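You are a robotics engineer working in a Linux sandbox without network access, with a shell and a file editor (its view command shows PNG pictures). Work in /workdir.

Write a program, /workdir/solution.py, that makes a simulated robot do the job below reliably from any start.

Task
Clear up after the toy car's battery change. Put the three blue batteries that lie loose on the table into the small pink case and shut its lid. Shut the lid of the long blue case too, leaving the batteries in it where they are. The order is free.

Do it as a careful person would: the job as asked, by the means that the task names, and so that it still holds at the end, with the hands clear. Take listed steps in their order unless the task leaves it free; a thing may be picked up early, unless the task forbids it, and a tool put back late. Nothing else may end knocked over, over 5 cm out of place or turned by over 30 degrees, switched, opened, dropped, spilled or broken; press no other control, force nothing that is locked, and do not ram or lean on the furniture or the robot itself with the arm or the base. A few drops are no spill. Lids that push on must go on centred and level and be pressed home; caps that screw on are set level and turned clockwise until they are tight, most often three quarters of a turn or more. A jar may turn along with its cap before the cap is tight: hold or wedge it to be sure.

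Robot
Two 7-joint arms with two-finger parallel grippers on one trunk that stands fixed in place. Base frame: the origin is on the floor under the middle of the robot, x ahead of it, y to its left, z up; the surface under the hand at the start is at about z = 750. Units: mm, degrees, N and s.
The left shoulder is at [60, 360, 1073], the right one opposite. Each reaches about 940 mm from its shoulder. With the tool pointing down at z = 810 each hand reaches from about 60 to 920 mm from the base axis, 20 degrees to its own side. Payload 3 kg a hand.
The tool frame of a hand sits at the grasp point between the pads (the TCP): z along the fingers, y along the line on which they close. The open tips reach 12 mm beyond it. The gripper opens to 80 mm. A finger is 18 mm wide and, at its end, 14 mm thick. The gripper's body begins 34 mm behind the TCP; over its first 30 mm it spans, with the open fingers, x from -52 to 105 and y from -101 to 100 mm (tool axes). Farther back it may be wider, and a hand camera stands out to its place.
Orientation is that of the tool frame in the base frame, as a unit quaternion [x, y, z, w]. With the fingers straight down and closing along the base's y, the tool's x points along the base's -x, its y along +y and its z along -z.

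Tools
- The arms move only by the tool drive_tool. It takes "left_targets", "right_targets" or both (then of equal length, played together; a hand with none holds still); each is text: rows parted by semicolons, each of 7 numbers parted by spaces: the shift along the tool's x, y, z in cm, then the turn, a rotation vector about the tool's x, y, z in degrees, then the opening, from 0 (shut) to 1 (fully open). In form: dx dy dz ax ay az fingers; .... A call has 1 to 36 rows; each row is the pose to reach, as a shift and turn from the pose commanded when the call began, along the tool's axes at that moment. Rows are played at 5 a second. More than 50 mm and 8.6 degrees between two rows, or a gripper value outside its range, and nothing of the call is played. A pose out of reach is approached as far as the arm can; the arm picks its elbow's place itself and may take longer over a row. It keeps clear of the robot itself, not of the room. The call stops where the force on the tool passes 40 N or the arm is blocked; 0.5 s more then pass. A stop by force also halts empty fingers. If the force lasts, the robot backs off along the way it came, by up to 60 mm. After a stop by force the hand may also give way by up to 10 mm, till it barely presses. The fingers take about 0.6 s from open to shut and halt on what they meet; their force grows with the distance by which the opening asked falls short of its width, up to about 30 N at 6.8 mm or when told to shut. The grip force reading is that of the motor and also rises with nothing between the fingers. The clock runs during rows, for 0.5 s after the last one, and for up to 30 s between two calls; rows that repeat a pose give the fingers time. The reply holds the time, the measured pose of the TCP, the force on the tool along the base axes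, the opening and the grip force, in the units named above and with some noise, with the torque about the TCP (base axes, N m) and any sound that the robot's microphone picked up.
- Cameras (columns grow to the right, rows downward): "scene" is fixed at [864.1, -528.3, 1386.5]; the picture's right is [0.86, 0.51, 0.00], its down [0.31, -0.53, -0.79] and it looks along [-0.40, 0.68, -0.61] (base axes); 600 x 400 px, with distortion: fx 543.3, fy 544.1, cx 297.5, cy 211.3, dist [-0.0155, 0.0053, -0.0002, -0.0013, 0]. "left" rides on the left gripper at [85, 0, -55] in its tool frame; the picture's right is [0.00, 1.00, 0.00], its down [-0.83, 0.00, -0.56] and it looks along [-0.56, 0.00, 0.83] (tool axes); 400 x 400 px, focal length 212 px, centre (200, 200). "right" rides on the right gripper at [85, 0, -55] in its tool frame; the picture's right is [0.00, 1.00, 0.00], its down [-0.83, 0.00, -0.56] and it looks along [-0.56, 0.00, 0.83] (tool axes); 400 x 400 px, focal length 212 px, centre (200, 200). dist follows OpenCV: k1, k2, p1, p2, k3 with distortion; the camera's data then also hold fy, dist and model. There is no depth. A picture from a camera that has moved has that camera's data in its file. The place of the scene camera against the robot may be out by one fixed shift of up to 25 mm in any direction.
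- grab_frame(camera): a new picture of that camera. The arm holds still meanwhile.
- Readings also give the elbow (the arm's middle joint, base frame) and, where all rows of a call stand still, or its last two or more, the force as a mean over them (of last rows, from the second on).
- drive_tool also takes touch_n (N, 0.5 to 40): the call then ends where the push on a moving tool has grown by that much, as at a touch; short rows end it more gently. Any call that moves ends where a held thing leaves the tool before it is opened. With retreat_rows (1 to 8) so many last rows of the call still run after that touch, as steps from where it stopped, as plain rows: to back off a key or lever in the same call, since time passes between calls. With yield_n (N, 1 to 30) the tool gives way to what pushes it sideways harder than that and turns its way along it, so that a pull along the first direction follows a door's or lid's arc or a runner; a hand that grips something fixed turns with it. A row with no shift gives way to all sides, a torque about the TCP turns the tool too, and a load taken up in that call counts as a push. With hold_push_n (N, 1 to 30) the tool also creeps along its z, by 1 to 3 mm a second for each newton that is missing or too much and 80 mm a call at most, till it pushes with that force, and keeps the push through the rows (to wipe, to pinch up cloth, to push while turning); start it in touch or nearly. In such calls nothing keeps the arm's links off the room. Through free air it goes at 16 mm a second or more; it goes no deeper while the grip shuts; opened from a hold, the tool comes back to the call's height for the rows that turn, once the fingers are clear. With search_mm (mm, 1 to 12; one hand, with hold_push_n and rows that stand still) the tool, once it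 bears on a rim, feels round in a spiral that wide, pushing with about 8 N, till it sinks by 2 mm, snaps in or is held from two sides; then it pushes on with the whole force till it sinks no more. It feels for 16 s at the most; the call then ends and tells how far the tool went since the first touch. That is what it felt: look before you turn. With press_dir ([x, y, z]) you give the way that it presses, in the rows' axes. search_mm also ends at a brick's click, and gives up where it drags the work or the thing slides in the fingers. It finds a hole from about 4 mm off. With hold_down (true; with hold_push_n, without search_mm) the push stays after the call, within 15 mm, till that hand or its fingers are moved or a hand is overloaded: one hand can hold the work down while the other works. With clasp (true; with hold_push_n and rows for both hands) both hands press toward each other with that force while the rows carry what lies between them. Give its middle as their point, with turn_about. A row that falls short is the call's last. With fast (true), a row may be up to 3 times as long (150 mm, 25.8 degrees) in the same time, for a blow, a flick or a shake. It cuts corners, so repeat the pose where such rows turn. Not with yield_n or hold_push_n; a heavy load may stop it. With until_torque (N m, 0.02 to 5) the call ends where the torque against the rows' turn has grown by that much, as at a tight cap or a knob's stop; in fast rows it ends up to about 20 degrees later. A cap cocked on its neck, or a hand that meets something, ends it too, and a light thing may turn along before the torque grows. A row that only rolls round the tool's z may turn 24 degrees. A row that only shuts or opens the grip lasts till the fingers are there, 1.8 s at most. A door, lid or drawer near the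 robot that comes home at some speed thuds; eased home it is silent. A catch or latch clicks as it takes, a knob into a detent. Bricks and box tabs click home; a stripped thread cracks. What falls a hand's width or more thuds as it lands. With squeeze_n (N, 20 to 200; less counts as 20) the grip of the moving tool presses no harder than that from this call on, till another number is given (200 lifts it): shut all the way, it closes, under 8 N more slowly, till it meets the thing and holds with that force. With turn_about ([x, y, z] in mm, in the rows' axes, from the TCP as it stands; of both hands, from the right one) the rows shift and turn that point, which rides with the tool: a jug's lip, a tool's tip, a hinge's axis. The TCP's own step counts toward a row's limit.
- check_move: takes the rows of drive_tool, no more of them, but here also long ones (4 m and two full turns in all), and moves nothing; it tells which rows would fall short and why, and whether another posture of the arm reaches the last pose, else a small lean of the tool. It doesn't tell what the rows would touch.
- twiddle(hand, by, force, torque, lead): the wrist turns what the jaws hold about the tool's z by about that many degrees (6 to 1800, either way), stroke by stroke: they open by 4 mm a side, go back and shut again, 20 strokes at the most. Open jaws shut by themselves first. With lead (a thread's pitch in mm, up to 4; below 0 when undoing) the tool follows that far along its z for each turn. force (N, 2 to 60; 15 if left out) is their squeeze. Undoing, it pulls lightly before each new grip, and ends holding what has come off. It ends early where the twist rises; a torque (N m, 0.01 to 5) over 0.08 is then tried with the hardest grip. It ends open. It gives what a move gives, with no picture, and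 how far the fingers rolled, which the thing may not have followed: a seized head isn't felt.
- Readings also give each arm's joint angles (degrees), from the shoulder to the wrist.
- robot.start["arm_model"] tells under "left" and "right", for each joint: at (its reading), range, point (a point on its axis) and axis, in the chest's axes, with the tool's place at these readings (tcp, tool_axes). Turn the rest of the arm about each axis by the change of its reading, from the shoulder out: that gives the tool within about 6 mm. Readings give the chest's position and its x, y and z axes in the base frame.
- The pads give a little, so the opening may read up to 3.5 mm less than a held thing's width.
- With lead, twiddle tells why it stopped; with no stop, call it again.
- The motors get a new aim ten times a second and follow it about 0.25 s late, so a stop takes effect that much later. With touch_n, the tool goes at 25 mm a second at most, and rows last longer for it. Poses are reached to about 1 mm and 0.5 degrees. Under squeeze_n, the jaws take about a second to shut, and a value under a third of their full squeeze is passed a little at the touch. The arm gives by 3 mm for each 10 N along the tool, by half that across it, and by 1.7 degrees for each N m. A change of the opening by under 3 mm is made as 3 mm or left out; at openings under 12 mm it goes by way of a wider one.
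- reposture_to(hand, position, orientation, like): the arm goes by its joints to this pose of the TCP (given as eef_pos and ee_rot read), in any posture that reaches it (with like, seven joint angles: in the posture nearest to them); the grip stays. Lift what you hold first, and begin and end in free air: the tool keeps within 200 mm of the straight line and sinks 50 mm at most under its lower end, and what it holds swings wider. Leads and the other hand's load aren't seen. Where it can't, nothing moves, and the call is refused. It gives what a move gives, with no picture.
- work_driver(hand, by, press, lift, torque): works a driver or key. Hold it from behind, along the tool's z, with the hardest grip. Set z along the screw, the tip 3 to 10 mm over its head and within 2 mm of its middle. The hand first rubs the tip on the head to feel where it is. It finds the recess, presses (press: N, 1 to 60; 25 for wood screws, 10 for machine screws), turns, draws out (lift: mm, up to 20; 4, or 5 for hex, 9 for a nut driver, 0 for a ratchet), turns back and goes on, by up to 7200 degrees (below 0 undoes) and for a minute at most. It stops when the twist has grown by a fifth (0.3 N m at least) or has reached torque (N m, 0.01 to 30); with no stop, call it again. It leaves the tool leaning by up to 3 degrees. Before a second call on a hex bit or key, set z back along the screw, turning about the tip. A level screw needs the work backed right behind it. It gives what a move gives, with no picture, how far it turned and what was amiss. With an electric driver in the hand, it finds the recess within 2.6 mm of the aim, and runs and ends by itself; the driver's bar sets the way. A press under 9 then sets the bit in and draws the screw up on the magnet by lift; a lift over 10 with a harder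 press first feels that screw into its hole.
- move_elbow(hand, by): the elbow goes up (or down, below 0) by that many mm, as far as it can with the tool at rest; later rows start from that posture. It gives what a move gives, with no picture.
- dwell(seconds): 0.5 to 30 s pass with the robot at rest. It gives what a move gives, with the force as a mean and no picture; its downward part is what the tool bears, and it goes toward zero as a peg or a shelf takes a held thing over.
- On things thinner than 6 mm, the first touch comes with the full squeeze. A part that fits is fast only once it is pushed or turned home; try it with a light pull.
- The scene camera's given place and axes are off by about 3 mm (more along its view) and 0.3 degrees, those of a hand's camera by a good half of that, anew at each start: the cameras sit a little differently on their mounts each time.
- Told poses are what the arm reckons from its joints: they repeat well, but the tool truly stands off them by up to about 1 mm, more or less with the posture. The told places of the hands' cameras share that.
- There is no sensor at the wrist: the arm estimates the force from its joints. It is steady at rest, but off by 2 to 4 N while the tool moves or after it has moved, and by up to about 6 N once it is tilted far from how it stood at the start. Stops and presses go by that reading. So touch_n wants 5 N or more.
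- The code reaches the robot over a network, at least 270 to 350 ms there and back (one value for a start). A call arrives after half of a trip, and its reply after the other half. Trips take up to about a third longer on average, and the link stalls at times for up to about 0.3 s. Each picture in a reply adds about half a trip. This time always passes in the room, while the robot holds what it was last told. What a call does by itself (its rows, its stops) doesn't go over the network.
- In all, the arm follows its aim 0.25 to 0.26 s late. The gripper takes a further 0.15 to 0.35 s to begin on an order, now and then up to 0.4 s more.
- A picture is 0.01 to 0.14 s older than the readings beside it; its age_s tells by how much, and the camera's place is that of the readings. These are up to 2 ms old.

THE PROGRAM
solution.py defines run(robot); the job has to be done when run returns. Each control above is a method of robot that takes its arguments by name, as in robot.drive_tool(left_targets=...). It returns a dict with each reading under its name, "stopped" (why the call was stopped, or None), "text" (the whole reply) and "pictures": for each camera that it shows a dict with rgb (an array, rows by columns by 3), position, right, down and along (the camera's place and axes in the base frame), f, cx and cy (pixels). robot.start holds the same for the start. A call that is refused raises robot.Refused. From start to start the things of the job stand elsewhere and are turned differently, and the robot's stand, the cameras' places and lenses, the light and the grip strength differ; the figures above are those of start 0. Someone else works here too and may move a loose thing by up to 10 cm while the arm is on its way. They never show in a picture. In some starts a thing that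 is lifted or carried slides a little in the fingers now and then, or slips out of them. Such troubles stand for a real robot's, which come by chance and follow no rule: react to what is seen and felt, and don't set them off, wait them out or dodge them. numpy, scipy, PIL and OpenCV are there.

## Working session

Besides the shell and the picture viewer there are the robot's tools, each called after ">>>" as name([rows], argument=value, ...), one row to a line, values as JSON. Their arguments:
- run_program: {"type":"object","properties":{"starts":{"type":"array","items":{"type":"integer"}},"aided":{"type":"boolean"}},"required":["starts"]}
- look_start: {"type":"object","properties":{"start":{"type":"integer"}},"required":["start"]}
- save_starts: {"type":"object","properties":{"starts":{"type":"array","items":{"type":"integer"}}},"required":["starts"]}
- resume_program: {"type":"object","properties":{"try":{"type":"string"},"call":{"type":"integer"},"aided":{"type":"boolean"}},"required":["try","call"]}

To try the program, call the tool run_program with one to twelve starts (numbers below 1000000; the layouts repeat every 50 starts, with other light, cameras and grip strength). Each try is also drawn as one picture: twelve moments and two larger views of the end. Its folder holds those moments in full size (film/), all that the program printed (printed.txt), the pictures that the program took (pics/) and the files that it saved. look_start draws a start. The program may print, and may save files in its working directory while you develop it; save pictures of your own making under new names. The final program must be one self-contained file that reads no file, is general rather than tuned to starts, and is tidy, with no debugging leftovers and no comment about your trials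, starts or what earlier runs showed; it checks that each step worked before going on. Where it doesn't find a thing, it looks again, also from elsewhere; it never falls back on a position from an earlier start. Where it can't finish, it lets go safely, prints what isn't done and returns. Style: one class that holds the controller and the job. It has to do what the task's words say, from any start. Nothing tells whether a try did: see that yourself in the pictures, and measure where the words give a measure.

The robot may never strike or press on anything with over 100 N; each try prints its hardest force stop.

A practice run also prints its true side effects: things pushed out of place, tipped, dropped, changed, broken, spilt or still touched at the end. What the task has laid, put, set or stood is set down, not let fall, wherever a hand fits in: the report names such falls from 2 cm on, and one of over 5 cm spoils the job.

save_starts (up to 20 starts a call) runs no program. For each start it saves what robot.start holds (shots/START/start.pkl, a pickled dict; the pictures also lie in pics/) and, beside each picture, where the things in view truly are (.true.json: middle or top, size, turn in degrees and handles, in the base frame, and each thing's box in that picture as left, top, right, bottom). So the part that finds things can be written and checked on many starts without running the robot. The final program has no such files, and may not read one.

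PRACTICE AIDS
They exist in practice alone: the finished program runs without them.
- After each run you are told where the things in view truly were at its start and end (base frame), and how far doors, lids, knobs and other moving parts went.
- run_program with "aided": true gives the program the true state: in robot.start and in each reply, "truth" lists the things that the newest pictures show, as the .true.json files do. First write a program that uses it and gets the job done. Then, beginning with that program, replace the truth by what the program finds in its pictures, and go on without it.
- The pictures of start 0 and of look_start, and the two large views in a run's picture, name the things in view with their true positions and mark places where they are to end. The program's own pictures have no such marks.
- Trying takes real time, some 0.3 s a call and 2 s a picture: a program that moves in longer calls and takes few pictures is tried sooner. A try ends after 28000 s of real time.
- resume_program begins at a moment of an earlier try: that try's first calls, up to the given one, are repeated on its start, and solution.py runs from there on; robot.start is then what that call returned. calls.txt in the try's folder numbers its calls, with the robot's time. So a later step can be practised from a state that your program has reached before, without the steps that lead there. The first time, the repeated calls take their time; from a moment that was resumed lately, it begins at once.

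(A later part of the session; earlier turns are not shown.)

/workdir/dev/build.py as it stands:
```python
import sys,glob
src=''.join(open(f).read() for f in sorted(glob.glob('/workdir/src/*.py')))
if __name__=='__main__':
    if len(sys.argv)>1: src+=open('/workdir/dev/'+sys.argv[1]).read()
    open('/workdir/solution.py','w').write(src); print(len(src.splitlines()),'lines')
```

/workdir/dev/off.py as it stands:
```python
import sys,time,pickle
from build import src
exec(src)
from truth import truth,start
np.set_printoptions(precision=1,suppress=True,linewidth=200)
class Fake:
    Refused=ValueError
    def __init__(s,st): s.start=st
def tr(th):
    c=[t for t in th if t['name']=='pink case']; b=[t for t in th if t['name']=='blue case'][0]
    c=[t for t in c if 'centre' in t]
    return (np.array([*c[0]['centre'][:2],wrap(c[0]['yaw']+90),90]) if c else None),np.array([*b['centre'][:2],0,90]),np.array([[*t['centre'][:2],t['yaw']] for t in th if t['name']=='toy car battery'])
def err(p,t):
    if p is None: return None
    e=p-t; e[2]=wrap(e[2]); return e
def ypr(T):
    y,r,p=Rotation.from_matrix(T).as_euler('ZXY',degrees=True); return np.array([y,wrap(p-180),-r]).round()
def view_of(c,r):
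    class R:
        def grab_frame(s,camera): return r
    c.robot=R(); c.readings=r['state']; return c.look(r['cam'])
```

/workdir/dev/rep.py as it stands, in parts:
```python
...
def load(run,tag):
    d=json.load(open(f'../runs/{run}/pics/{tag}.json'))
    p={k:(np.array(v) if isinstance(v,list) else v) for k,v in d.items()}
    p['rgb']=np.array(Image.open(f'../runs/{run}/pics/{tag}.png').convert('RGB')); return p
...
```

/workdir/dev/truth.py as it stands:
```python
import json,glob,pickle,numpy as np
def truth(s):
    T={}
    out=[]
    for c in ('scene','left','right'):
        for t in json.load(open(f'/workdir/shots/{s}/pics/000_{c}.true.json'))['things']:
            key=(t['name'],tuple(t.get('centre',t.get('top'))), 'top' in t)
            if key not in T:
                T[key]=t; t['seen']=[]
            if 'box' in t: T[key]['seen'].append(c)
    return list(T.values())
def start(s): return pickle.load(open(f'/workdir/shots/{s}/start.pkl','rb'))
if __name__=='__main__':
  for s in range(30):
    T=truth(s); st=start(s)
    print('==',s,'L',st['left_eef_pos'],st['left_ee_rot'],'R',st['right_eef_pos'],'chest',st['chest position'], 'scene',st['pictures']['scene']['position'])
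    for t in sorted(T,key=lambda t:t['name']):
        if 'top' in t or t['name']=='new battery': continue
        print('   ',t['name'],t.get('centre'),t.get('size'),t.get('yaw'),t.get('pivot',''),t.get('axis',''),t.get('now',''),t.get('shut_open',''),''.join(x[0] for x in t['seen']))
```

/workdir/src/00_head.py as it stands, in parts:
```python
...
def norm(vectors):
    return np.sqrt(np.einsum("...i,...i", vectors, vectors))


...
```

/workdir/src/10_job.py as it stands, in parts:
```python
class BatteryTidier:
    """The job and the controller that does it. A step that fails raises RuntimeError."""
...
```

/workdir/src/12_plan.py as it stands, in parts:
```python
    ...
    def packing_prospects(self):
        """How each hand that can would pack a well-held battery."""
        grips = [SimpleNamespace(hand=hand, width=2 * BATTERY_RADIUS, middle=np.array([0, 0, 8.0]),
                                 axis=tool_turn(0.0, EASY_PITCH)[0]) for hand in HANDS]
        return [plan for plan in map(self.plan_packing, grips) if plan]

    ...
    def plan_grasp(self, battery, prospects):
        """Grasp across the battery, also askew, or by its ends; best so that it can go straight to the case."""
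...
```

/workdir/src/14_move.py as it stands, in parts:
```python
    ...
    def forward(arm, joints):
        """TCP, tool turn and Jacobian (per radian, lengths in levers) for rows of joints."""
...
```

>>> run_program(starts=[43,44,45,46,47,48,49])

```text
start 43: the program ran to its end; ended at 230 s after 85 calls; force stops 0; side effects: none; picture: runs/022_start43/film.png
truly, at the start (base frame, mm): toy car battery middle [639.0, 159.0, 757.0], turned -36.0 degrees; pink case top [463.0, 78.0, 754.0], turned -111.0 degrees; toy car battery middle [686.0, 82.0, 757.0], turned -127.0 degrees; toy car battery middle [635.0, 94.0, 757.0], turned 83.0 degrees; pink case lid middle [509.0, 60.0, 818.0], turned to 90.0 degrees (shut 0.0, open 95.0); blue case lid middle [613.0, -250.0, 808.0], turned to 90.0 degrees (shut 0.0, open 95.0); new battery middle [583.0, -192.0, 761.0], turned 94.0 degrees; new battery middle [566.0, -186.0, 761.0], turned -91.0 degrees; new battery middle [550.0, -184.0, 761.0], turned -88.0 degrees; blue case middle [570.0, -250.0, 760.0], turned -90.0 degrees; pink case middle [463.0, 78.0, 761.0], turned -111.0 degrees; rear wheel pair middle [752.0, -320.0, 764.0], turned to -0.0 degrees (shut 0.0, open 360.0); radio car middle [807.0, -320.0, 778.0], turned -90.0 degrees; plush bee middle [767.0, 367.0, 778.0]; remote control middle [662.0, 490.0, 763.0], turned -86.0 degrees; forward button middle [696.0, 500.0, 777.0], slid to -0.0 (shut 0.0, open 2.0)
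truly, at the end (base frame, mm): toy car battery middle [468.0, 102.0, 761.0], turned 160.0 degrees; pink case top [463.0, 79.0, 754.0], turned -112.0 degrees; toy car battery middle [476.0, 122.0, 761.0], turned 156.0 degrees; toy car battery middle [453.0, 56.0, 761.0], turned -21.0 degrees; pink case lid middle [462.0, 79.0, 777.0], turned to -0.0 degrees (shut 0.0, open 95.0); blue case lid middle [569.0, -250.0, 775.0], turned to -0.0 degrees (shut 0.0, open 95.0)
truly, parts that move: pink case lid turns from 0 (shut) to 95 (open) degrees: 90 at the start, -0 to 90 on the way, -0 at the end; blue case lid turns from 0 (shut) to 95 (open) degrees: 90 at the start, -0 to 90 on the way, -0 at the end; rear wheel pair turns from 0 (shut) to 360 (open) degrees: -0 at the start, -0 to -0 on the way, -0 at the end; forward button slides from 0 (shut) to 2 (open) mm: -0 at the start, -0 to -0 on the way, -0 at the end; reverse button slides from 0 (shut) to 2 (open) mm: -0 at the start, -0 to -0 on the way, -0 at the end; front wheel pair turns from 0 (shut) to 360 (open) degrees: -0 at the start, -0 to -0 on the way, -0 at the end; test button slides from 0 (shut) to 3 (open) mm: -0 at the start, -0 to -0 on the way, -0 at the end; clear case lid turns from 0 (shut) to 95 (open) degrees: -0 at the start, -0 to -0 on the way, -0 at the end
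Done: batteries packed, both lids shut.

start 44: the program ran to its end; ended at 236 s after 85 calls; force stops 0; side effects: none; picture: runs/022_start44/film.png
truly, at the start (base frame, mm): toy car battery middle [749.0, -86.0, 757.0], turned -176.0 degrees; pink case top [640.0, -75.0, 754.0], turned -142.0 degrees; toy car battery middle [606.0, 162.0, 757.0], turned -69.0 degrees; toy car battery middle [542.0, 67.0, 757.0], turned -43.0 degrees; pink case lid middle [670.0, -115.0, 818.0], turned to 90.0 degrees (shut 0.0, open 95.0); blue case lid middle [713.0, -300.0, 808.0], turned to 90.0 degrees (shut 0.0, open 95.0); pink case middle [640.0, -75.0, 761.0], turned -142.0 degrees; new battery middle [650.0, -234.0, 761.0], turned -88.0 degrees; blue case middle [670.0, -300.0, 760.0], turned -90.0 degrees; new battery middle [666.0, -236.0, 761.0], turned -91.0 degrees; new battery middle [683.0, -242.0, 761.0], turned 94.0 degrees; plush bee middle [867.0, 317.0, 778.0]; reverse button middle [797.0, 433.0, 777.0], slid to -0.0 (shut 0.0, open 2.0); remote control middle [762.0, 440.0, 763.0], turned -86.0 degrees; forward button middle [795.0, 450.0, 777.0], slid to -0.0 (shut 0.0, open 2.0)
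truly, at the end (base frame, mm): toy car battery middle [621.0, -87.0, 761.0], turned 143.0 degrees; pink case top [642.0, -74.0, 754.0], turned -143.0 degrees; toy car battery middle [675.0, -43.0, 761.0], turned 128.0 degrees; toy car battery middle [643.0, -64.0, 761.0], turned 128.0 degrees; pink case lid middle [641.0, -73.0, 777.0], turned to -0.0 degrees (shut 0.0, open 95.0); blue case lid middle [670.0, -300.0, 775.0], turned to -0.0 degrees (shut 0.0, open 95.0)
truly, parts that move: pink case lid turns from 0 (shut) to 95 (open) degrees: 90 at the start, -0 to 90 on the way, -0 at the end; blue case lid turns from 0 (shut) to 95 (open) degrees: 90 at the start, -0 to 90 on the way, -0 at the end; reverse button slides from 0 (shut) to 2 (open) mm: -0 at the start, -0 to -0 on the way, -0 at the end; forward button slides from 0 (shut) to 2 (open) mm: -0 at the start, -0 to -0 on the way, -0 at the end; front wheel pair turns from 0 (shut) to 360 (open) degrees: -0 at the start, -0 to -0 on the way, -0 at the end; rear wheel pair turns from 0 (shut) to 360 (open) degrees: -0 at the start, -0 to -0 on the way, -0 at the end
Done: batteries packed, both lids shut.

start 45: the program ran to its end; ended at 238 s after 86 calls; force stops 0; side effects: none; picture: runs/022_start45/film.png
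truly, at the start (base frame, mm): toy car battery middle [612.0, -58.0, 757.0], turned 140.0 degrees; pink case top [628.0, 213.0, 754.0], turned 173.0 degrees; toy car battery middle [831.0, 115.0, 757.0], turned 126.0 degrees; toy car battery middle [856.0, 173.0, 757.0], turned -13.0 degrees; pink case lid middle [622.0, 163.0, 818.0], turned to 90.0 degrees (shut 0.0, open 95.0); blue case lid middle [663.0, -250.0, 808.0], turned to 90.0 degrees (shut 0.0, open 95.0); pink case middle [628.0, 213.0, 761.0], turned 173.0 degrees; new battery middle [633.0, -192.0, 761.0], turned 94.0 degrees; new battery middle [616.0, -186.0, 761.0], turned -91.0 degrees; new battery middle [600.0, -184.0, 761.0], turned -88.0 degrees; blue case middle [620.0, -250.0, 760.0], turned -90.0 degrees; plush bee middle [817.0, 367.0, 778.0]; remote control middle [712.0, 490.0, 763.0], turned -86.0 degrees; forward button middle [746.0, 500.0, 777.0], slid to -0.0 (shut 0.0, open 2.0)
truly, at the end (base frame, mm): toy car battery middle [672.0, 210.0, 761.0], turned 84.0 degrees; pink case top [629.0, 213.0, 754.0], turned 173.0 degrees; toy car battery middle [605.0, 219.0, 761.0], turned 84.0 degrees; toy car battery middle [651.0, 216.0, 761.0], turned -97.0 degrees; pink case lid middle [629.0, 214.0, 777.0], turned to -0.0 degrees (shut 0.0, open 95.0); blue case lid middle [620.0, -250.0, 775.0], turned to -0.0 degrees (shut 0.0, open 95.0)
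truly, parts that move: pink case lid turns from 0 (shut) to 95 (open) degrees: 90 at the start, -0 to 90.1 on the way, -0 at the end; blue case lid turns from 0 (shut) to 95 (open) degrees: 90 at the start, -0 to 90 on the way, -0 at the end; forward button slides from 0 (shut) to 2 (open) mm: -0 at the start, -0 to -0 on the way, -0 at the end; reverse button slides from 0 (shut) to 2 (open) mm: -0 at the start, -0 to -0 on the way, -0 at the end; rear wheel pair turns from 0 (shut) to 360 (open) degrees: -37 at the start, -37 to -37 on the way, -37 at the end; test button slides from 0 (shut) to 3 (open) mm: -0 at the start, -0 to -0 on the way, -0 at the end; front wheel pair turns from 0 (shut) to 360 (open) degrees: -36.3 at the start, -36.3 to -36.3 on the way, -36.3 at the end; clear case lid turns from 0 (shut) to 95 (open) degrees: -0 at the start, -0 to -0 on the way, -0 at the end
Done: batteries packed, both lids shut.

start 46: the program ran to its end; ended at 237 s after 85 calls; force stops 0; side effects: none; picture: runs/022_start46/film.png
truly, at the start (base frame, mm): toy car battery middle [805.0, -39.0, 757.0], turned 42.0 degrees; pink case top [484.0, -122.0, 754.0], turned -104.0 degrees; toy car battery middle [605.0, 184.0, 757.0], turned 15.0 degrees; toy car battery middle [481.0, 160.0, 757.0], turned 91.0 degrees; pink case lid middle [532.0, -134.0, 818.0], turned to 90.0 degrees (shut 0.0, open 95.0); blue case lid middle [663.0, -250.0, 808.0], turned to 90.0 degrees (shut 0.0, open 95.0); blue case middle [620.0, -250.0, 760.0], turned -90.0 degrees; new battery middle [600.0, -184.0, 761.0], turned -88.0 degrees; new battery middle [616.0, -186.0, 761.0], turned -91.0 degrees; new battery middle [633.0, -192.0, 761.0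], turned 94.0 degrees; pink case middle [484.0, -122.0, 761.0], turned -104.0 degrees; plush bee middle [817.0, 367.0, 778.0]; notebook middle [730.0, -580.0, 756.0], turned -6.0 degrees; reverse button middle [746.0, 484.0, 777.0], slid to -0.0 (shut 0.0, open 2.0); remote control middle [712.0, 490.0, 763.0], turned -86.0 degrees; forward button middle [745.0, 501.0, 777.0], slid to -0.0 (shut 0.0, open 2.0)
truly, at the end (base frame, mm): toy car battery middle [475.0, -139.0, 761.0], turned -13.0 degrees; pink case top [485.0, -121.0, 754.0], turned -104.0 degrees; toy car battery middle [490.0, -75.0, 761.0], turned -13.0 degrees; toy car battery middle [488.0, -89.0, 761.0], turned -13.0 degrees; pink case lid middle [483.0, -121.0, 777.0], turned to -0.0 degrees (shut 0.0, open 95.0); blue case lid middle [620.0, -250.0, 775.0], turned to -0.0 degrees (shut 0.0, open 95.0)
truly, parts that move: pink case lid turns from 0 (shut) to 95 (open) degrees: 90 at the start, -0 to 90 on the way, -0 at the end; blue case lid turns from 0 (shut) to 95 (open) degrees: 90 at the start, -0 to 90 on the way, -0 at the end; reverse button slides from 0 (shut) to 2 (open) mm: -0 at the start, -0 to -0 on the way, -0 at the end; forward button slides from 0 (shut) to 2 (open) mm: -0 at the start, -0 to -0 on the way, -0 at the end; front wheel pair turns from 0 (shut) to 360 (open) degrees: -0 at the start, -0 to -0 on the way, -0 at the end
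Done: batteries packed, both lids shut.

start 47: the program ran to its end; ended at 230 s after 86 calls; force stops 0; side effects: none; picture: runs/022_start47/film.png
truly, at the start (base frame, mm): toy car battery middle [840.0, 248.0, 757.0], turned 141.0 degrees; pink case top [517.0, 85.0, 754.0], turned 94.0 degrees; toy car battery middle [826.0, 116.0, 757.0], turned 174.0 degrees; toy car battery middle [767.0, 194.0, 757.0], turned 121.0 degrees; pink case lid middle [467.0, 82.0, 818.0], turned to 90.0 degrees (shut 0.0, open 95.0); blue case lid middle [663.0, -250.0, 808.0], turned to 90.0 degrees (shut 0.0, open 95.0); new battery middle [633.0, -192.0, 761.0], turned 94.0 degrees; new battery middle [616.0, -186.0, 761.0], turned -91.0 degrees; new battery middle [600.0, -184.0, 761.0], turned -88.0 degrees; blue case middle [620.0, -250.0, 760.0], turned -90.0 degrees; pink case middle [517.0, 85.0, 761.0], turned 94.0 degrees; rear wheel pair middle [851.0, -320.0, 764.0], turned to -0.0 degrees (shut 0.0, open 360.0); radio car middle [906.0, -320.0, 778.0], turned -90.0 degrees; plush bee middle [817.0, 367.0, 778.0]; front wheel pair middle [963.0, -320.0, 764.0], turned to -0.0 degrees (shut 0.0, open 360.0); remote control middle [712.0, 490.0, 763.0], turned -86.0 degrees
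truly, at the end (base frame, mm): toy car battery middle [513.0, 107.0, 761.0], turned 4.0 degrees; pink case top [517.0, 84.0, 754.0], turned 94.0 degrees; toy car battery middle [522.0, 39.0, 761.0], turned 4.0 degrees; toy car battery middle [520.0, 77.0, 761.0], turned 4.0 degrees; pink case lid middle [519.0, 84.0, 777.0], turned to -0.0 degrees (shut 0.0, open 95.0); blue case lid middle [619.0, -250.0, 775.0], turned to -0.0 degrees (shut 0.0, open 95.0)
truly, parts that move: pink case lid turns from 0 (shut) to 95 (open) degrees: 90 at the start, -0 to 90 on the way, -0 at the end; blue case lid turns from 0 (shut) to 95 (open) degrees: 90 at the start, -0 to 90 on the way, -0 at the end; rear wheel pair turns from 0 (shut) to 360 (open) degrees: -0 at the start, -0 to -0 on the way, -0 at the end; front wheel pair turns from 0 (shut) to 360 (open) degrees: -0 at the start, -0 to -0 on the way, -0 at the end; reverse button slides from 0 (shut) to 2 (open) mm: -0 at the start, -0 to -0 on the way, -0 at the end; forward button slides from 0 (shut) to 2 (open) mm: -0 at the start, -0 to -0 on the way, -0 at the end; test button slides from 0 (shut) to 3 (open) mm: -0 at the start, -0 to -0 on the way, -0 at the end; clear case lid turns from 0 (shut) to 95 (open) degrees: -0 at the start, -0 to -0 on the way, -0 at the end
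Done: batteries packed, both lids shut.

start 48: the program ran to its end; ended at 228 s after 86 calls; force stops 0; side effects: none; picture: runs/022_start48/film.png
truly, at the start (base frame, mm): toy car battery middle [450.0, 70.0, 757.0], turned 126.0 degrees; pink case top [609.0, 64.0, 754.0], turned -149.0 degrees; toy car battery middle [700.0, 215.0, 757.0], turned -142.0 degrees; toy car battery middle [526.0, 174.0, 757.0], turned -31.0 degrees; pink case lid middle [635.0, 21.0, 818.0], turned to 90.0 degrees (shut 0.0, open 95.0); blue case lid middle [613.0, -250.0, 808.0], turned to 90.0 degrees (shut 0.0, open 95.0); rear wheel pair middle [672.0, -320.0, 764.0], turned to -0.0 degrees (shut 0.0, open 360.0); radio car middle [727.0, -320.0, 778.0], turned -90.0 degrees; new battery middle [583.0, -192.0, 761.0], turned 94.0 degrees; blue case middle [570.0, -250.0, 760.0], turned -90.0 degrees; new battery middle [566.0, -186.0, 761.0], turned -91.0 degrees; new battery middle [550.0, -184.0, 761.0], turned -88.0 degrees; pink case middle [609.0, 64.0, 761.0], turned -149.0 degrees; plush bee middle [767.0, 367.0, 778.0]; notebook middle [680.0, -580.0, 756.0], turned -6.0 degrees; battery tester middle [910.0, -500.0, 764.0], turned -102.0 degrees
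truly, at the end (base frame, mm): toy car battery middle [588.0, 53.0, 761.0], turned -58.0 degrees; pink case top [610.0, 64.0, 754.0], turned -149.0 degrees; toy car battery middle [621.0, 74.0, 761.0], turned -60.0 degrees; toy car battery middle [647.0, 90.0, 761.0], turned -57.0 degrees; pink case lid middle [609.0, 65.0, 777.0], turned to -0.0 degrees (shut 0.0, open 95.0); blue case lid middle [569.0, -250.0, 775.0], turned to -0.0 degrees (shut 0.0, open 95.0)
truly, parts that move: pink case lid turns from 0 (shut) to 95 (open) degrees: 90 at the start, -0 to 90 on the way, -0 at the end; blue case lid turns from 0 (shut) to 95 (open) degrees: 90 at the start, -0 to 90 on the way, -0 at the end; rear wheel pair turns from 0 (shut) to 360 (open) degrees: -0 at the start, -0 to -0 on the way, -0 at the end; forward button slides from 0 (shut) to 2 (open) mm: -0 at the start, -0 to -0 on the way, -0 at the end; clear case lid turns from 0 (shut) to 95 (open) degrees: -0 at the start, -0 to -0 on the way, -0 at the end; reverse button slides from 0 (shut) to 2 (open) mm: -0 at the start, -0 to -0 on the way, -0 at the end; front wheel pair turns from 0 (shut) to 360 (open) degrees: -0 at the start, -0 to -0 on the way, -0 at the end
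Done: batteries packed, both lids shut.

start 49: the program ran to its end; ended at 175 s after 65 calls; force stops 0; side effects: none; picture: runs/022_start49/film.png
truly, at the start (base frame, mm): toy car battery middle [907.0, 65.0, 757.0], turned 55.0 degrees; pink case top [724.0, -171.0, 754.0], turned -95.0 degrees; toy car battery middle [772.0, 199.0, 757.0], turned -136.0 degrees; toy car battery middle [653.0, 108.0, 757.0], turned -88.0 degrees; pink case lid middle [774.0, -175.0, 818.0], turned to 90.0 degrees (shut 0.0, open 95.0); blue case lid middle [663.0, -300.0, 808.0], turned to 90.0 degrees (shut 0.0, open 95.0); new battery middle [600.0, -234.0, 761.0], turned -88.0 degrees; blue case middle [620.0, -300.0, 760.0], turned -90.0 degrees; new battery middle [616.0, -236.0, 761.0], turned -91.0 degrees; new battery middle [633.0, -242.0, 761.0], turned 94.0 degrees; pink case middle [724.0, -171.0, 761.0], turned -95.0 degrees; plush bee middle [817.0, 317.0, 778.0]; remote control middle [712.0, 440.0, 763.0], turned -86.0 degrees
truly, at the end (base frame, mm): toy car battery middle [907.0, 65.0, 757.0], turned 55.0 degrees; pink case top [724.0, -170.0, 754.0], turned -95.0 degrees; toy car battery middle [720.0, -162.0, 761.0], turned 166.0 degrees; toy car battery middle [741.0, -134.0, 761.0], turned 155.0 degrees; pink case lid middle [774.0, -175.0, 818.0], turned to 90.0 degrees (shut 0.0, open 95.0); blue case lid middle [620.0, -300.0, 775.0], turned to -0.0 degrees (shut 0.0, open 95.0)
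truly, parts that move: pink case lid turns from 0 (shut) to 95 (open) degrees: 90 at the start, 90 to 90 on the way, 90 at the end; blue case lid turns from 0 (shut) to 95 (open) degrees: 90 at the start, -0 to 90 on the way, -0 at the end; front wheel pair turns from 0 (shut) to 360 (open) degrees: -0 at the start, -0 to -0 on the way, -0 at the end; rear wheel pair turns from 0 (shut) to 360 (open) degrees: -0 at the start, -0 to -0 on the way, -0 at the end; test button slides from 0 (shut) to 3 (open) mm: -0 at the start, -0 to -0 on the way, -0 at the end; clear case lid turns from 0 (shut) to 95 (open) degrees: -0 at the start, -0 to -0 on the way, -0 at the end; reverse button slides from 0 (shut) to 2 (open) mm: -0 at the start, -0 to -0 on the way, -0 at the end; forward button slides from 0 (shut) to 2 (open) mm: -0 at the start, -0 to -0 on the way, -0 at the end
Could not put down battery 1: the battery or a finger came to rest too high
Could not pick up battery 3: neither hand has the reach and the room for it
Could not pick up battery 3: neither hand has the reach and the room for it
Could not pick up battery 3: neither hand has the reach and the room for it
Could not pick up battery 3: neither hand has the reach and the room for it
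Could not pick up battery 3: neither hand has the reach and the room for it
Not done: the pink case is not shut; only 2 of 3 batteries were seen in the pink case
```

```bash
cd /workdir; ls runs/022_start49 runs/022_start49/pics | head -60; cut -c1-200 runs/022_start49/calls.txt | sed -n '24,50p'; cat dev/addlay.py dev/tplan.py dev/base.py dev/tfar.py
```

```text
runs/022_start49:
calls.txt
film
film.png
pics
printed.txt
solution.py

runs/022_start49/pics:
000_left.json
000_left.png
000_right.json
000_right.png
000_scene.json
000_scene.png
003_left.json
003_left.png
006_left.json
006_left.png
008_left.json
008_left.png
012_right.json
012_right.png
015_right.json
015_right.png
017_right.json
017_right.png
020_right.json
020_right.png
022_right.json
022_right.png
032_right.json
032_right.png
035_right.json
035_right.png
038_right.json
038_right.png
045_right.json
045_right.png
048_right.json
048_right.png
053_right.json
053_right.png
056_right.json
056_right.png
063_right.json
063_right.png
067_left.json
067_left.png
070_left.json
070_left.png
076_left.json
076_left.png
079_left.json
079_left.png
085_left.json
085_left.png
24 54.0 s reposture_to
25 54.4 s grab_frame
26 58.8 s reposture_to
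27 59.2 s grab_frame
28 65.5 s drive_tool
29 66.0 s grab_frame
30 70.5 s drive_tool
31 72.2 s drive_tool
32 75.3 s drive_tool
33 79.1 s reposture_to
34 79.6 s grab_frame
35 85.7 s drive_tool
36 86.1 s grab_frame
37 89.4 s drive_tool
38 92.3 s drive_tool
39 94.1 s reposture_to
40 94.5 s grab_frame
41 100.6 s drive_tool
42 101.0 s grab_frame
43 106.0 s drive_tool
44 107.3 s drive_tool
45 109.0 s drive_tool
46 111.9 s drive_tool
47 112.3 s grab_frame
48 117.7 s reposture_to
49 121.2 s reposture_to
50 121.6 s grab_frame
import pickle,numpy as np
L=pickle.load(open('lay.pkl','rb'))
new={30:((643,33,-21),(570,-250),[(679,184,-100),(556,262,-85),(380,190,0)]),
31:((536,-92,-122),(620,-300),[(645,-38,68),(657,175,25),(561,113,-156)]),
32:((881,-93,-4),(620,-250),[(563,272,79),(525,188,-91),(616,56,-39)]),
33:((454,28,-68),(570,-200),[(651,32,95),(750,124,65),(543,180,-104)]),
34:((745,83,-86),(670,-250),[(765,269,-142),(547,260,-9),(618,-34,96)]),
35:((687,69,160),(670,-250),[(813,249,-36),(727,174,170),(622,256,104)]),
36:((515,51,-174),(620,-200),[(806,258,65),(702,164,18),(651,88,56)]),
37:((757,59,34),(570,-300),[(751,230,-90),(503,35,-28),(684,198,59)]),
38:((654,29,143),(620,-200),[(645,180,-82),(556,278,-116),(517,215,-39)]),
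39:((740,-107,158),(620,-250),[(690,39,38),(729,115,-159),(605,266,-45)]),
40:((876,-87,85),(670,-250),[(879,131,37),(734,82,53),(753,226,-171)]),
41:((626,171,-114),(670,-200),[(772,283,-155),(612,317,-39),(780,150,-85)]),
42:((616,175,159),(670,-250),[(878,161,-136),(713,31,11),(825,103,-97)])}
for s,(p,b,bs) in new.items(): L[s]=(np.array([p[0],p[1],(p[2]+270)%360-180,90.]),np.array([*b,0,90.]),np.array(bs,float))
pickle.dump(L,open('lay.pkl','wb'))
A=np.array([[s,*P[:3],*(P[:2]-B[:2]),B[0]] for s,(P,B,b) in L.items()]).astype(int)
print('layout x y hinge dx dy bluex'); print(A[np.argsort(-A[:,1])][:16].tolist())
print('dx',A[:,4].min(),A[:,4].max(),'dy',A[:,5].min(),A[:,5].max())
b=np.vstack([bb[:,:2]-B[:2] for P,B,bb in L.values()]); print('bat rel',b.min(0),b.max(0))
from off import *
lay=pickle.load(open('lay.pkl','rb'))
def sim(P,B,bats,quick=False):
    c=BatteryTidier(Fake(start(0))); c.cases=dict(pink=P.copy(),blue=B.copy()); c.loose=list(bats); c.hands_out={'right'}
    o=[]; t=time.time(); worst=0
    def f(tag,p):
        nonlocal worst
        if p is None: raise RuntimeError(tag)
        c.hands_out={p.hand}; worst=max(worst,p.cost); y=ypr(p.turn)
        return '%s%s(%d,%d)%.1f'%(tag,p.hand[0],y[1],y[2],p.cost)
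    try:
        o.append(f('B',c.plan_shutting('blue'))); c.cases['blue'][3]=0
        for it in range(10):
            if c.hard_to_reach():
                p=c.plan_fetching()
                if p:
                    d=p.change[:3]; o.append(f('FETCH'+('W' if p.opening<30 else 'L'),p)+str(d.astype(int)))
                    c.home=P if c.home is None else c.home; c.cases['pink']=c.cases['pink']+p.change; continue
                o.append('NOFETCH')
            if not c.loose: break
            k=c.packing_prospects(); least=c.least_cost(k)
            if least>=MAX_COST: raise RuntimeError('no pack')
            if quick: o.append('pack%.1f'%least); worst=max(worst,least); c.loose=[]; break
            p=c.plan_pick(k); o.append(f('|g' if p is None or p.width<20 else '|AX',p)); b=p.anchor; turn=p.turn
            axis = heading(b[2]) @ turn * ([0, 1, 0] if p.width > BATTERY_HALF else [1, 0, 1])
            middle = (lifted(b, 757.) - p.path[0]) @ turn * [1, 0, 1]
            c.grip=SimpleNamespace(hand=p.hand,width=p.width,middle=middle,axis=axis/norm(axis),prospect=least); c.loose=[x for x in c.loose if x is not b]
            p=c.plan_delivery(); o.append(f('p' if p is None or p.case else 'STAGE',p)); m=p.path[1]+p.turn@middle; q=np.array([m[0],m[1],bearing(p.turn@axis)])
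            if p.case and len(c.packed)==1:
                d=p.path[1]-p.path[0]
                if norm(d)>0:
                    d=d[:2]/norm(d); c.packed[0][:2]+=d*max(0,31-(c.packed[0][:2]-m[:2])@d)
            (c.packed if p.case else c.loose).append(q); c.grip=None
        if c.loose: o.append('LOOP'); worst=99
        o.append(f('|P',c.plan_shutting('pink'))); c.cases['pink'][3]=0
        for it in range(4):
            if not c.out_of_place(): break
            p=c.plan_pushing(c.cases['pink'],c.home); o.append(f('RET',p)); c.cases['pink']=c.cases['pink']+p.change
    except RuntimeError as e: o.append('FAIL '+str(e)); worst=99
    return worst,' '.join(o)+' t%.0f'%(time.time()-t)
if __name__=='__main__':
    for s in map(int,sys.argv[1:]) if sys.argv[1:] else lay: print(s,sim(*lay[s])[1],flush=True)
import numpy as np, pickle, time
from scipy.spatial.transform import Rotation as Rot

def down(yaw, pitch=0, roll=0):
    return Rot.from_euler('z', yaw, degrees=True) * Rot.from_quat([0,1,0,0]) * Rot.from_euler('yx', [pitch, roll], degrees=True)

class Kin:
    def __init__(s, start, h):
        m = start['arm_model'][h]
        o = np.array(start['chest position']); A = np.array(start['chest axes']).T
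        s.q0 = np.radians(m['at']); s.lo, s.hi = np.radians(m['range']).T
        s.pt = np.array(m['point'])@A.T+o; s.ax = np.array(m['axis'])@A.T
        s.ax /= np.linalg.norm(s.ax,axis=1)[:,None]
        s.tcp = A@np.array(m['tcp'])+o; s.R0 = Rot.from_matrix(A@np.array(m['tool_axes']).T).as_matrix()
    def fk(s, q):
        n=len(q); R=np.tile(np.eye(3),(n,1,1)); t=np.zeros((n,3)); P=[];A=[]
        for j in range(7):
            P.append(R@s.pt[j]+t); A.append(R@s.ax[j])
            Q=Rot.from_rotvec((q[:,j]-s.q0[j])[:,None]*s.ax[j]).as_matrix()
            t=t+np.einsum('nij,nj->ni',R,s.pt[j]-Q@s.pt[j]); R=R@Q
        return R@s.tcp+t, R@s.R0, np.stack(P,1), np.stack(A,1)
    def ik(s, p, R, q, it=60):
        q=q.copy()
        for i in range(it):
            x,M,P,A=s.fk(q)
            e=np.hstack([(p-x)/300, Rot.from_matrix(R@M.transpose(0,2,1)).as_rotvec()])
            J=np.concatenate([np.cross(A,x[:,None]-P)/300,A],2).transpose(0,2,1)
            dq=(J.transpose(0,2,1)@np.linalg.solve(J@J.transpose(0,2,1)+2e-3*np.eye(6),e[...,None]))[...,0]
            dq*=np.minimum(1,.3/np.maximum(abs(dq).max(1),1e-9))[:,None]
            q=np.clip(q+dq,s.lo+.05,s.hi-.05)
        return q, np.linalg.norm(e,axis=1)*300
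    def solve(s,p,R):
        seeds=np.radians([[15,15,0,110,0,60,a] for a in (-170,-80,10,90)])
        q,e=s.ik(np.tile(p,(4,1)),np.tile(R.as_matrix(),(4,1,1)),seeds)
        k=np.argmin(e*10+abs(q-seeds)[:,[2,4]].sum(1)); return np.degrees(q[k]), e[k]

class B:
    def __init__(s, robot):
        s.r = robot; s.last = robot.start; s.log=[]
        s.kin={h:Kin(robot.start,h) for h in ('left','right')} if 'arm_model' in robot.start else None
    def pose(s, h):
        return np.array(s.last[h+'_eef_pos']), Rot.from_quat(s.last[h+'_ee_rot'])
    def rows(s, h, p, R, g, step=40, ang=8):
        p0, R0 = s.pose(h)
        d = R0.inv().apply(np.array(p)-p0); rv = (R0.inv()*R).as_rotvec(degrees=True)
        n = max(1, int(np.ceil(max(np.linalg.norm(d)/step, np.linalg.norm(rv)/ang))))
        return '; '.join(' '.join('%.3f'%v for v in [*(d*k/n/10), *(rv*k/n), g]) for k in range(1,n+1))
    def rep(s,tag,h,p):
        l=s.last
        print(tag,h,np.round(p,1),'->',l[h+'_eef_pos'],'F',l[h+'_force'],'w',l[h+'_grip_width'],l[h+'_finger_force'],l['stopped'],l['time_s'],l[h+'_joint angles'],{k:v for k,v in l.items() if not k.startswith(('left_','right_','chest','truth','pictures','text','stopped','time_s')) and 'allow a turn' not in k})
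    def go(s, h, p, R, g, step=40, **kw):
        s.last = s.r.drive_tool(**{h+'_targets': s.rows(h,p,R,g,step)}, **kw); s.rep('GO',h,p)
        return s.last
    def path(s,h,ps,R,g,**kw):
        p0,R0=s.pose(h); rv=(R0.inv()*R).as_rotvec(degrees=True)
        rows='; '.join(' '.join('%.3f'%v for v in [*(R0.inv().apply(np.array(p)-p0)/10),*rv,g]) for p in ps)
        s.last = s.r.drive_tool(**{h+'_targets': rows}, **kw); s.rep('PATH',h,ps[-1]); return s.last
    def jump(s,h,p,R):
        q,e=s.kin[h].solve(np.array(p,float),R)
        try:
            s.last=s.r.reposture_to(hand=h,position=[float(v) for v in p],orientation=[float(v) for v in R.as_quat()],like=[float(v) for v in q])
        except s.r.Refused as x:
            print('REFUSED',h,p,q.round(),e,x); return None
        print('  like',q.round(),round(e,2)); s.rep('JUMP',h,p); return s.last
    def grab(s, c):
        r = s.r.grab_frame(camera=c); r['state']={k:v for k,v in s.last.items() if k not in('pictures','truth')}; s.log.append(r); return r
    def save(s): pickle.dump(s.log, open('log.pkl','wb'))
from tplan import *
rng=np.random.default_rng(int(sys.argv[1])); c=BatteryTidier(Fake(start(0)))
n=0
while n<int(sys.argv[2]):
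    B=np.array([rng.choice([570,620,670]),rng.choice([-200,-250,-300]),0,90.])
    P=np.array([*(B[:2]+rng.uniform([100,90],[270,480])),rng.uniform(-180,180),90.])
    if not 770<c.range_of(P)<875: continue
    c.cases=dict(pink=P,blue=B); c.loose=[]
    if c.room_to_slide(P,P)<10: continue
    while len(c.loose)<3:
        b=np.array([*(B[:2]+rng.uniform([-190,200],[300,540])),rng.uniform(-180,180)])
        if c.room(lifted(b,757.)[None],c.obstacles())[0]>45 and c.range_of(b)<880: c.loose.append(b)
    w,t=sim(P,B,c.loose,quick=True); n+=1
    if w>7 or "NOFETCH" in t or t.count("RET")>1 or t.count("FETCH")>1 or len(sys.argv)>3: print(P[:3].astype(int),B[:2].astype(int),t[11:],flush=True)
print('n',n)
```

View /workdir/runs/022_start49/film.png

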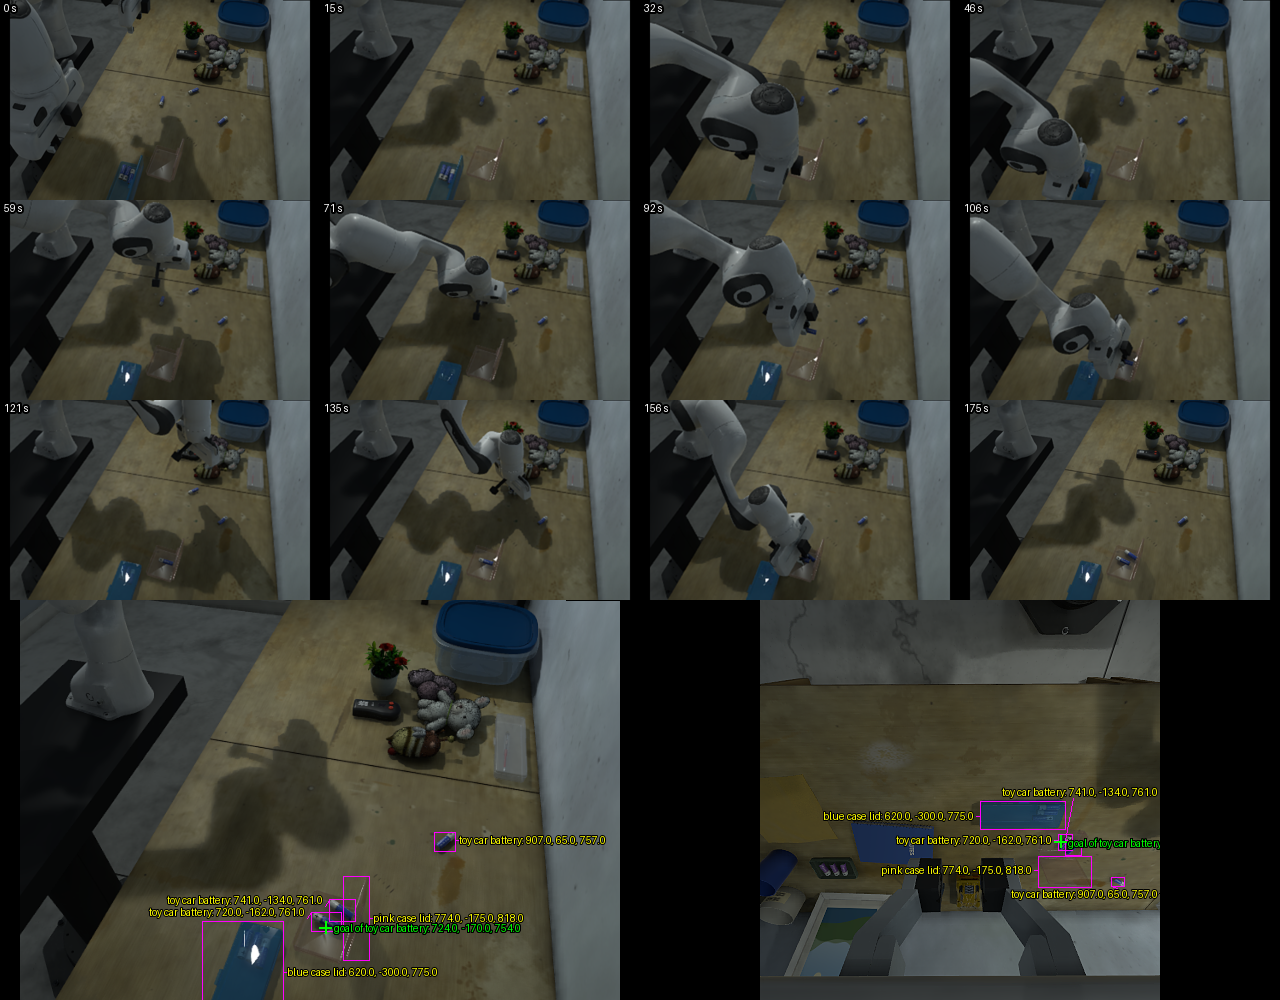

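```bash
cd /workdir/dev; cat off.py; cat > addlay2.py <<'E'
import pickle,numpy as np
L=pickle.load(open('lay.pkl','rb'))
new={43:((463,78,-111),(570,-250),[(639,159,-36),(686,82,-127),(635,94,83)]),
44:((640,-75,-142),(670,-300),[(749,-86,-176),(606,162,-69),(542,67,-43)]),
45:((628,213,173),(620,-250),[(612,-58,140),(831,115,126),(856,173,-13)]),
46:((484,-122,-104),(620,-250),[(805,-39,42),(605,184,15),(481,160,91)]),
47:((517,85,94),(620,-250),[(840,248,141),(826,116,174),(767,194,121)]),
48:((609,64,-149),(570,-250),[(450,70,126),(700,215,-142),(526,174,-31)]),
49:((724,-171,-95),(620,-300),[(907,65,55),(772,199,-136),(653,108,-88)])}
for s,(p,b,bs) in new.items(): L[s]=(np.array([p[0],p[1],(p[2]+270)%360-180,90.]),np.array([*b,0,90.]),np.array(bs,float))
pickle.dump(L,open('lay.pkl','wb'))
r=[(int(min(np.hypot(b[0]-60,b[1]-360),np.hypot(b[0]-60,b[1]+360))),s,*b.astype(int).tolist()) for s,(P,B,bb) in L.items() for b in bb]
print(sorted(r)[::-1][:12])
E
python addlay2.py; cat > treach.py <<'E'
from tplan import *
c=BatteryTidier(Fake(start(0))); c.cases=dict(pink=np.array([600,-150,0,90.]),blue=np.array([620,-300,0,0.])); c.hands_out={'left'}
k=c.packing_prospects()
print('range: cost(skew-kind,pitch,roll) for headings off radial 0..165')
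for r in (820,850,875,900,925,950):
    o=[]
    for off in range(0,180,15):
        b=np.array([60+r*np.cos(np.radians(-19)),360+r*np.sin(np.radians(-19)),-19.+off]); c.loose=[b]
        p=c.plan_grasp(b,k)
        o.append('     --     ' if p is None else '%4.1f%s(%3d,%3d)'%(p.cost,'E' if p.width>20 else 'a',*ypr(p.turn)[1:]))
    print(r,' '.join(o),flush=True)
E
OMP_NUM_THREADS=1 python treach.py;  OMP_NUM_THREADS=1 python tplan.py 49
```

```text
import sys,time,pickle
from build import src
exec(src)
from truth import truth,start
np.set_printoptions(precision=1,suppress=True,linewidth=200)
class Fake:
    Refused=ValueError
    def __init__(s,st): s.start=st
def tr(th):
    c=[t for t in th if t['name']=='pink case']; b=[t for t in th if t['name']=='blue case'][0]
    c=[t for t in c if 'centre' in t]
    return (np.array([*c[0]['centre'][:2],wrap(c[0]['yaw']+90),90]) if c else None),np.array([*b['centre'][:2],0,90]),np.array([[*t['centre'][:2],t['yaw']] for t in th if t['name']=='toy car battery'])
def err(p,t):
    if p is None: return None
    e=p-t; e[2]=wrap(e[2]); return e
def ypr(T):
    y,r,p=Rotation.from_matrix(T).as_euler('ZXY',degrees=True); return np.array([y,wrap(p-180),-r]).round()
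def view_of(c,r):
    class R:
        def grab_frame(s,camera): return r
    c.robot=R(); c.readings=r['state']; return c.look(r['cam'])
[(896, 49, 907, 65, 55), (888, 6, 937, 217, -65), (859, 26, 861, 47, 159), (850, 40, 879, 131, 37), (841, 42, 878, 161, -136), (839, 4, 870, 140, 70), (838, 1, 858, 103, -17), (836, 19, 829, 31, -148), (828, 8, 868, 179, 66), (827, 28, 862, 158, 72), (817, 45, 856, 173, -13), (811, 46, 805, -39, 42)]
range: cost(skew-kind,pitch,roll) for headings off radial 0..165
820  0.8a(-20,  0)  1.0a(-20,  0)  1.2a(-20,  0)  1.6a(-20,  0)  2.2a(-20,  5)  3.0a(-20,  5)  3.9a(-20,  5)  3.0a(-20, -5)  2.2a(-20, -5)  1.6a(-20,  0)  1.2a(-20,  0)  1.0a(-20,  0)
850  2.8a(-20,  0)  3.0a(-20,  0)  3.4a(-20,  0)  3.9a(-20,  5)  4.8a(-20,  5)  6.0a(-30,  5)  6.1E( 40,  0)  6.0a(-30, -5)  4.8a(-20, -5)  4.0a(-20, -5)  3.4a(-20,  0)  3.1a(-20,  0)
875  5.2a(-30,  0)  5.5a(-30,  5)  5.8a(-30,  5)  6.8a(-30,  5)  8.1a(-30,  5)  8.9E( 40,  0)  7.6E( 40,  0)  8.0E( 40,  0)  8.1a(-30, -5)  6.8a(-30, -5)  5.8a(-30, -5)  5.5a(-30, -5)
900 10.2a( 50,  0) 10.5a( 50,  0) 10.9a( 50, -5)      --           --           --           --           --           --           --      11.3a( 50,  5) 10.5a( 50,  0)
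925      --           --           --           --           --           --           --           --           --           --           --           --     
950      --           --           --           --           --           --           --           --           --           --           --           --     
49 Br(0,0)0.3 |gr(-20,0)0.4 pr(-20,0)1.5 |gl(-10,0)3.5 pl(-30,0)3.8 FAIL |g t5
```

```bash
cd /workdir/dev; python build.py tail.py; cat truth.py | head -20; python - <<'E'
from off import *
for s in (0,1,2):
    st=start(s); m=st['arm_model']['left']
    if s==0: print(m)
    c=BatteryTidier(Fake(st))
    for h,a in c.arms.items():
        q=np.tile([0,60,0,30,0,100,0.],(200,1)); 
        rng=np.random.default_rng(0)
        r=optimize.minimize(lambda q:-norm(c.forward(a,q[None])[0][0]-a.points[0]),[0,60,0,35,0,60,0.],method='Powell')
        print(s,h,a.points[0],round(-r.fun,1),r.x)
E
```

```text
1346 lines
import json,glob,pickle,numpy as np
def truth(s):
    T={}
    out=[]
    for c in ('scene','left','right'):
        for t in json.load(open(f'/workdir/shots/{s}/pics/000_{c}.true.json'))['things']:
            key=(t['name'],tuple(t.get('centre',t.get('top'))), 'top' in t)
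            if key not in T:
                T[key]=t; t['seen']=[]
            if 'box' in t: T[key]['seen'].append(c)
    return list(T.values())
def start(s): return pickle.load(open(f'/workdir/shots/{s}/start.pkl','rb'))
if __name__=='__main__':
  for s in range(30):
    T=truth(s); st=start(s)
    print('==',s,'L',st['left_eef_pos'],st['left_ee_rot'],'R',st['right_eef_pos'],'chest',st['chest position'], 'scene',st['pictures']['scene']['position'])
    for t in sorted(T,key=lambda t:t['name']):
        if 'top' in t or t['name']=='new battery': continue
        print('   ',t['name'],t.get('centre'),t.get('size'),t.get('yaw'),t.get('pivot',''),t.get('axis',''),t.get('now',''),t.get('shut_open',''),''.join(x[0] for x in t['seen']))
{'at': [14.16, -3.39, 5.0, 118.62, 0.33, 64.77, 19.01], 'range': [[-164.0, 164.0], [-99.0, 99.0], [-164.0, 164.0], [6.0, 174.0], [-164.0, 164.0], [-33.0, 179.0], [-209.0, 119.0]], 'point': [[60.0, 360.0, 0.0], [60.0, 360.0, 0.0], [41.9, 364.6, 315.4], [119.7, 337.5, 320.3], [481.2, 212.5, 231.1], [481.2, 212.5, 231.1], [564.4, 183.9, 124.1]], 'axis': [[0.0, 0.0, -1.0], [0.2446, 0.9696, 0.0], [0.0573, -0.0144, -0.9983], [0.3279, 0.9447, 0.0051], [-0.8552, 0.2945, 0.4265], [0.3256, 0.9455, 0.0], [0.0002, 0.0, 1.0]], 'slides': [False, False, False, False, False, False, False], 'tcp': [564.4, 183.9, 24.1], 'tool_axes': [[-1.0, -0.0001, 0.0002], [-0.0001, 1.0, 0.0], [-0.0002, 0.0, -1.0]]}
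0 left [  60.   359.7 1072.9] 944.3 [   6.8   61.9 -100.5   26.8  180.    35.2    0.1]
0 right [  60.  -360.3 1072.9] 944.4 [  4.8  59.8  95.6  26.8 180.   35.2 123.5]
1 left [  60.2  360.  1072.8] 944.3 [  2.3  60.6 -41.2  26.8 179.9  35.2   7. ]
1 right [  60.  -360.  1072.8] 944.3 [  -2.    57.2 -172.4   26.8  180.    35.2  -71.5]
2 left [  60.1  360.  1072.9] 944.3 [ -0.4  60.6  13.9  26.8 180.   35.2 153.5]
2 right [  59.9 -360.  1072.9] 944.3 [   1.    60.3  -40.3   26.8  180.    35.2 -170.6]
```

>>> save_starts(starts=[49])

```text
shots/49: start.pkl, pics/000_scene.true.json, pics/000_right.true.json, pics/000_left.true.json
```

>>> run_program(starts=[49], aided=true)

```text
start 49: the program ran to its end; ended at 158 s after 59 calls; force stops 0; side effects: none; picture: runs/024_start49/film.png
truly, at the start (base frame, mm): toy car battery middle [907.0, 65.0, 757.0], turned 55.0 degrees; pink case top [724.0, -171.0, 754.0], turned -95.0 degrees; toy car battery middle [772.0, 199.0, 757.0], turned -136.0 degrees; toy car battery middle [653.0, 108.0, 757.0], turned -88.0 degrees; pink case lid middle [774.0, -175.0, 818.0], turned to 90.0 degrees (shut 0.0, open 95.0); blue case lid middle [663.0, -300.0, 808.0], turned to 90.0 degrees (shut 0.0, open 95.0); new battery middle [600.0, -234.0, 761.0], turned -88.0 degrees; blue case middle [620.0, -300.0, 760.0], turned -90.0 degrees; new battery middle [616.0, -236.0, 761.0], turned -91.0 degrees; new battery middle [633.0, -242.0, 761.0], turned 94.0 degrees; pink case middle [724.0, -171.0, 761.0], turned -95.0 degrees; plush bee middle [817.0, 317.0, 778.0]; remote control middle [712.0, 440.0, 763.0], turned -86.0 degrees
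truly, at the end (base frame, mm): toy car battery middle [907.0, 65.0, 757.0], turned 55.0 degrees; pink case top [724.0, -171.0, 754.0], turned -95.0 degrees; toy car battery middle [724.0, -162.0, 761.0], turned 166.0 degrees; toy car battery middle [730.0, -129.0, 761.0], turned 166.0 degrees; pink case lid middle [774.0, -175.0, 818.0], turned to 90.0 degrees (shut 0.0, open 95.0); blue case lid middle [620.0, -300.0, 775.0], turned to -0.0 degrees (shut 0.0, open 95.0)
truly, parts that move: pink case lid turns from 0 (shut) to 95 (open) degrees: 90 at the start, 90 to 90 on the way, 90 at the end; blue case lid turns from 0 (shut) to 95 (open) degrees: 90 at the start, -0 to 90 on the way, -0 at the end; rear wheel pair turns from 0 (shut) to 360 (open) degrees: -0 at the start, -0 to -0 on the way, -0 at the end; front wheel pair turns from 0 (shut) to 360 (open) degrees: -0 at the start, -0 to -0 on the way, -0 at the end; test button slides from 0 (shut) to 3 (open) mm: -0 at the start, -0 to -0 on the way, -0 at the end; clear case lid turns from 0 (shut) to 95 (open) degrees: -0 at the start, -0 to -0 on the way, -0 at the end; reverse button slides from 0 (shut) to 2 (open) mm: -0 at the start, -0 to -0 on the way, -0 at the end; forward button slides from 0 (shut) to 2 (open) mm: -0 at the start, -0 to -0 on the way, -0 at the end
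Could not pick up battery 3: neither hand has the reach and the room for it
Could not pick up battery 3: neither hand has the reach and the room for it
Could not pick up battery 3: neither hand has the reach and the room for it
Could not pick up battery 3: neither hand has the reach and the room for it
Could not pick up battery 3: neither hand has the reach and the room for it
Not done: the pink case is not shut; only 2 of 3 batteries were seen in the pink case
```

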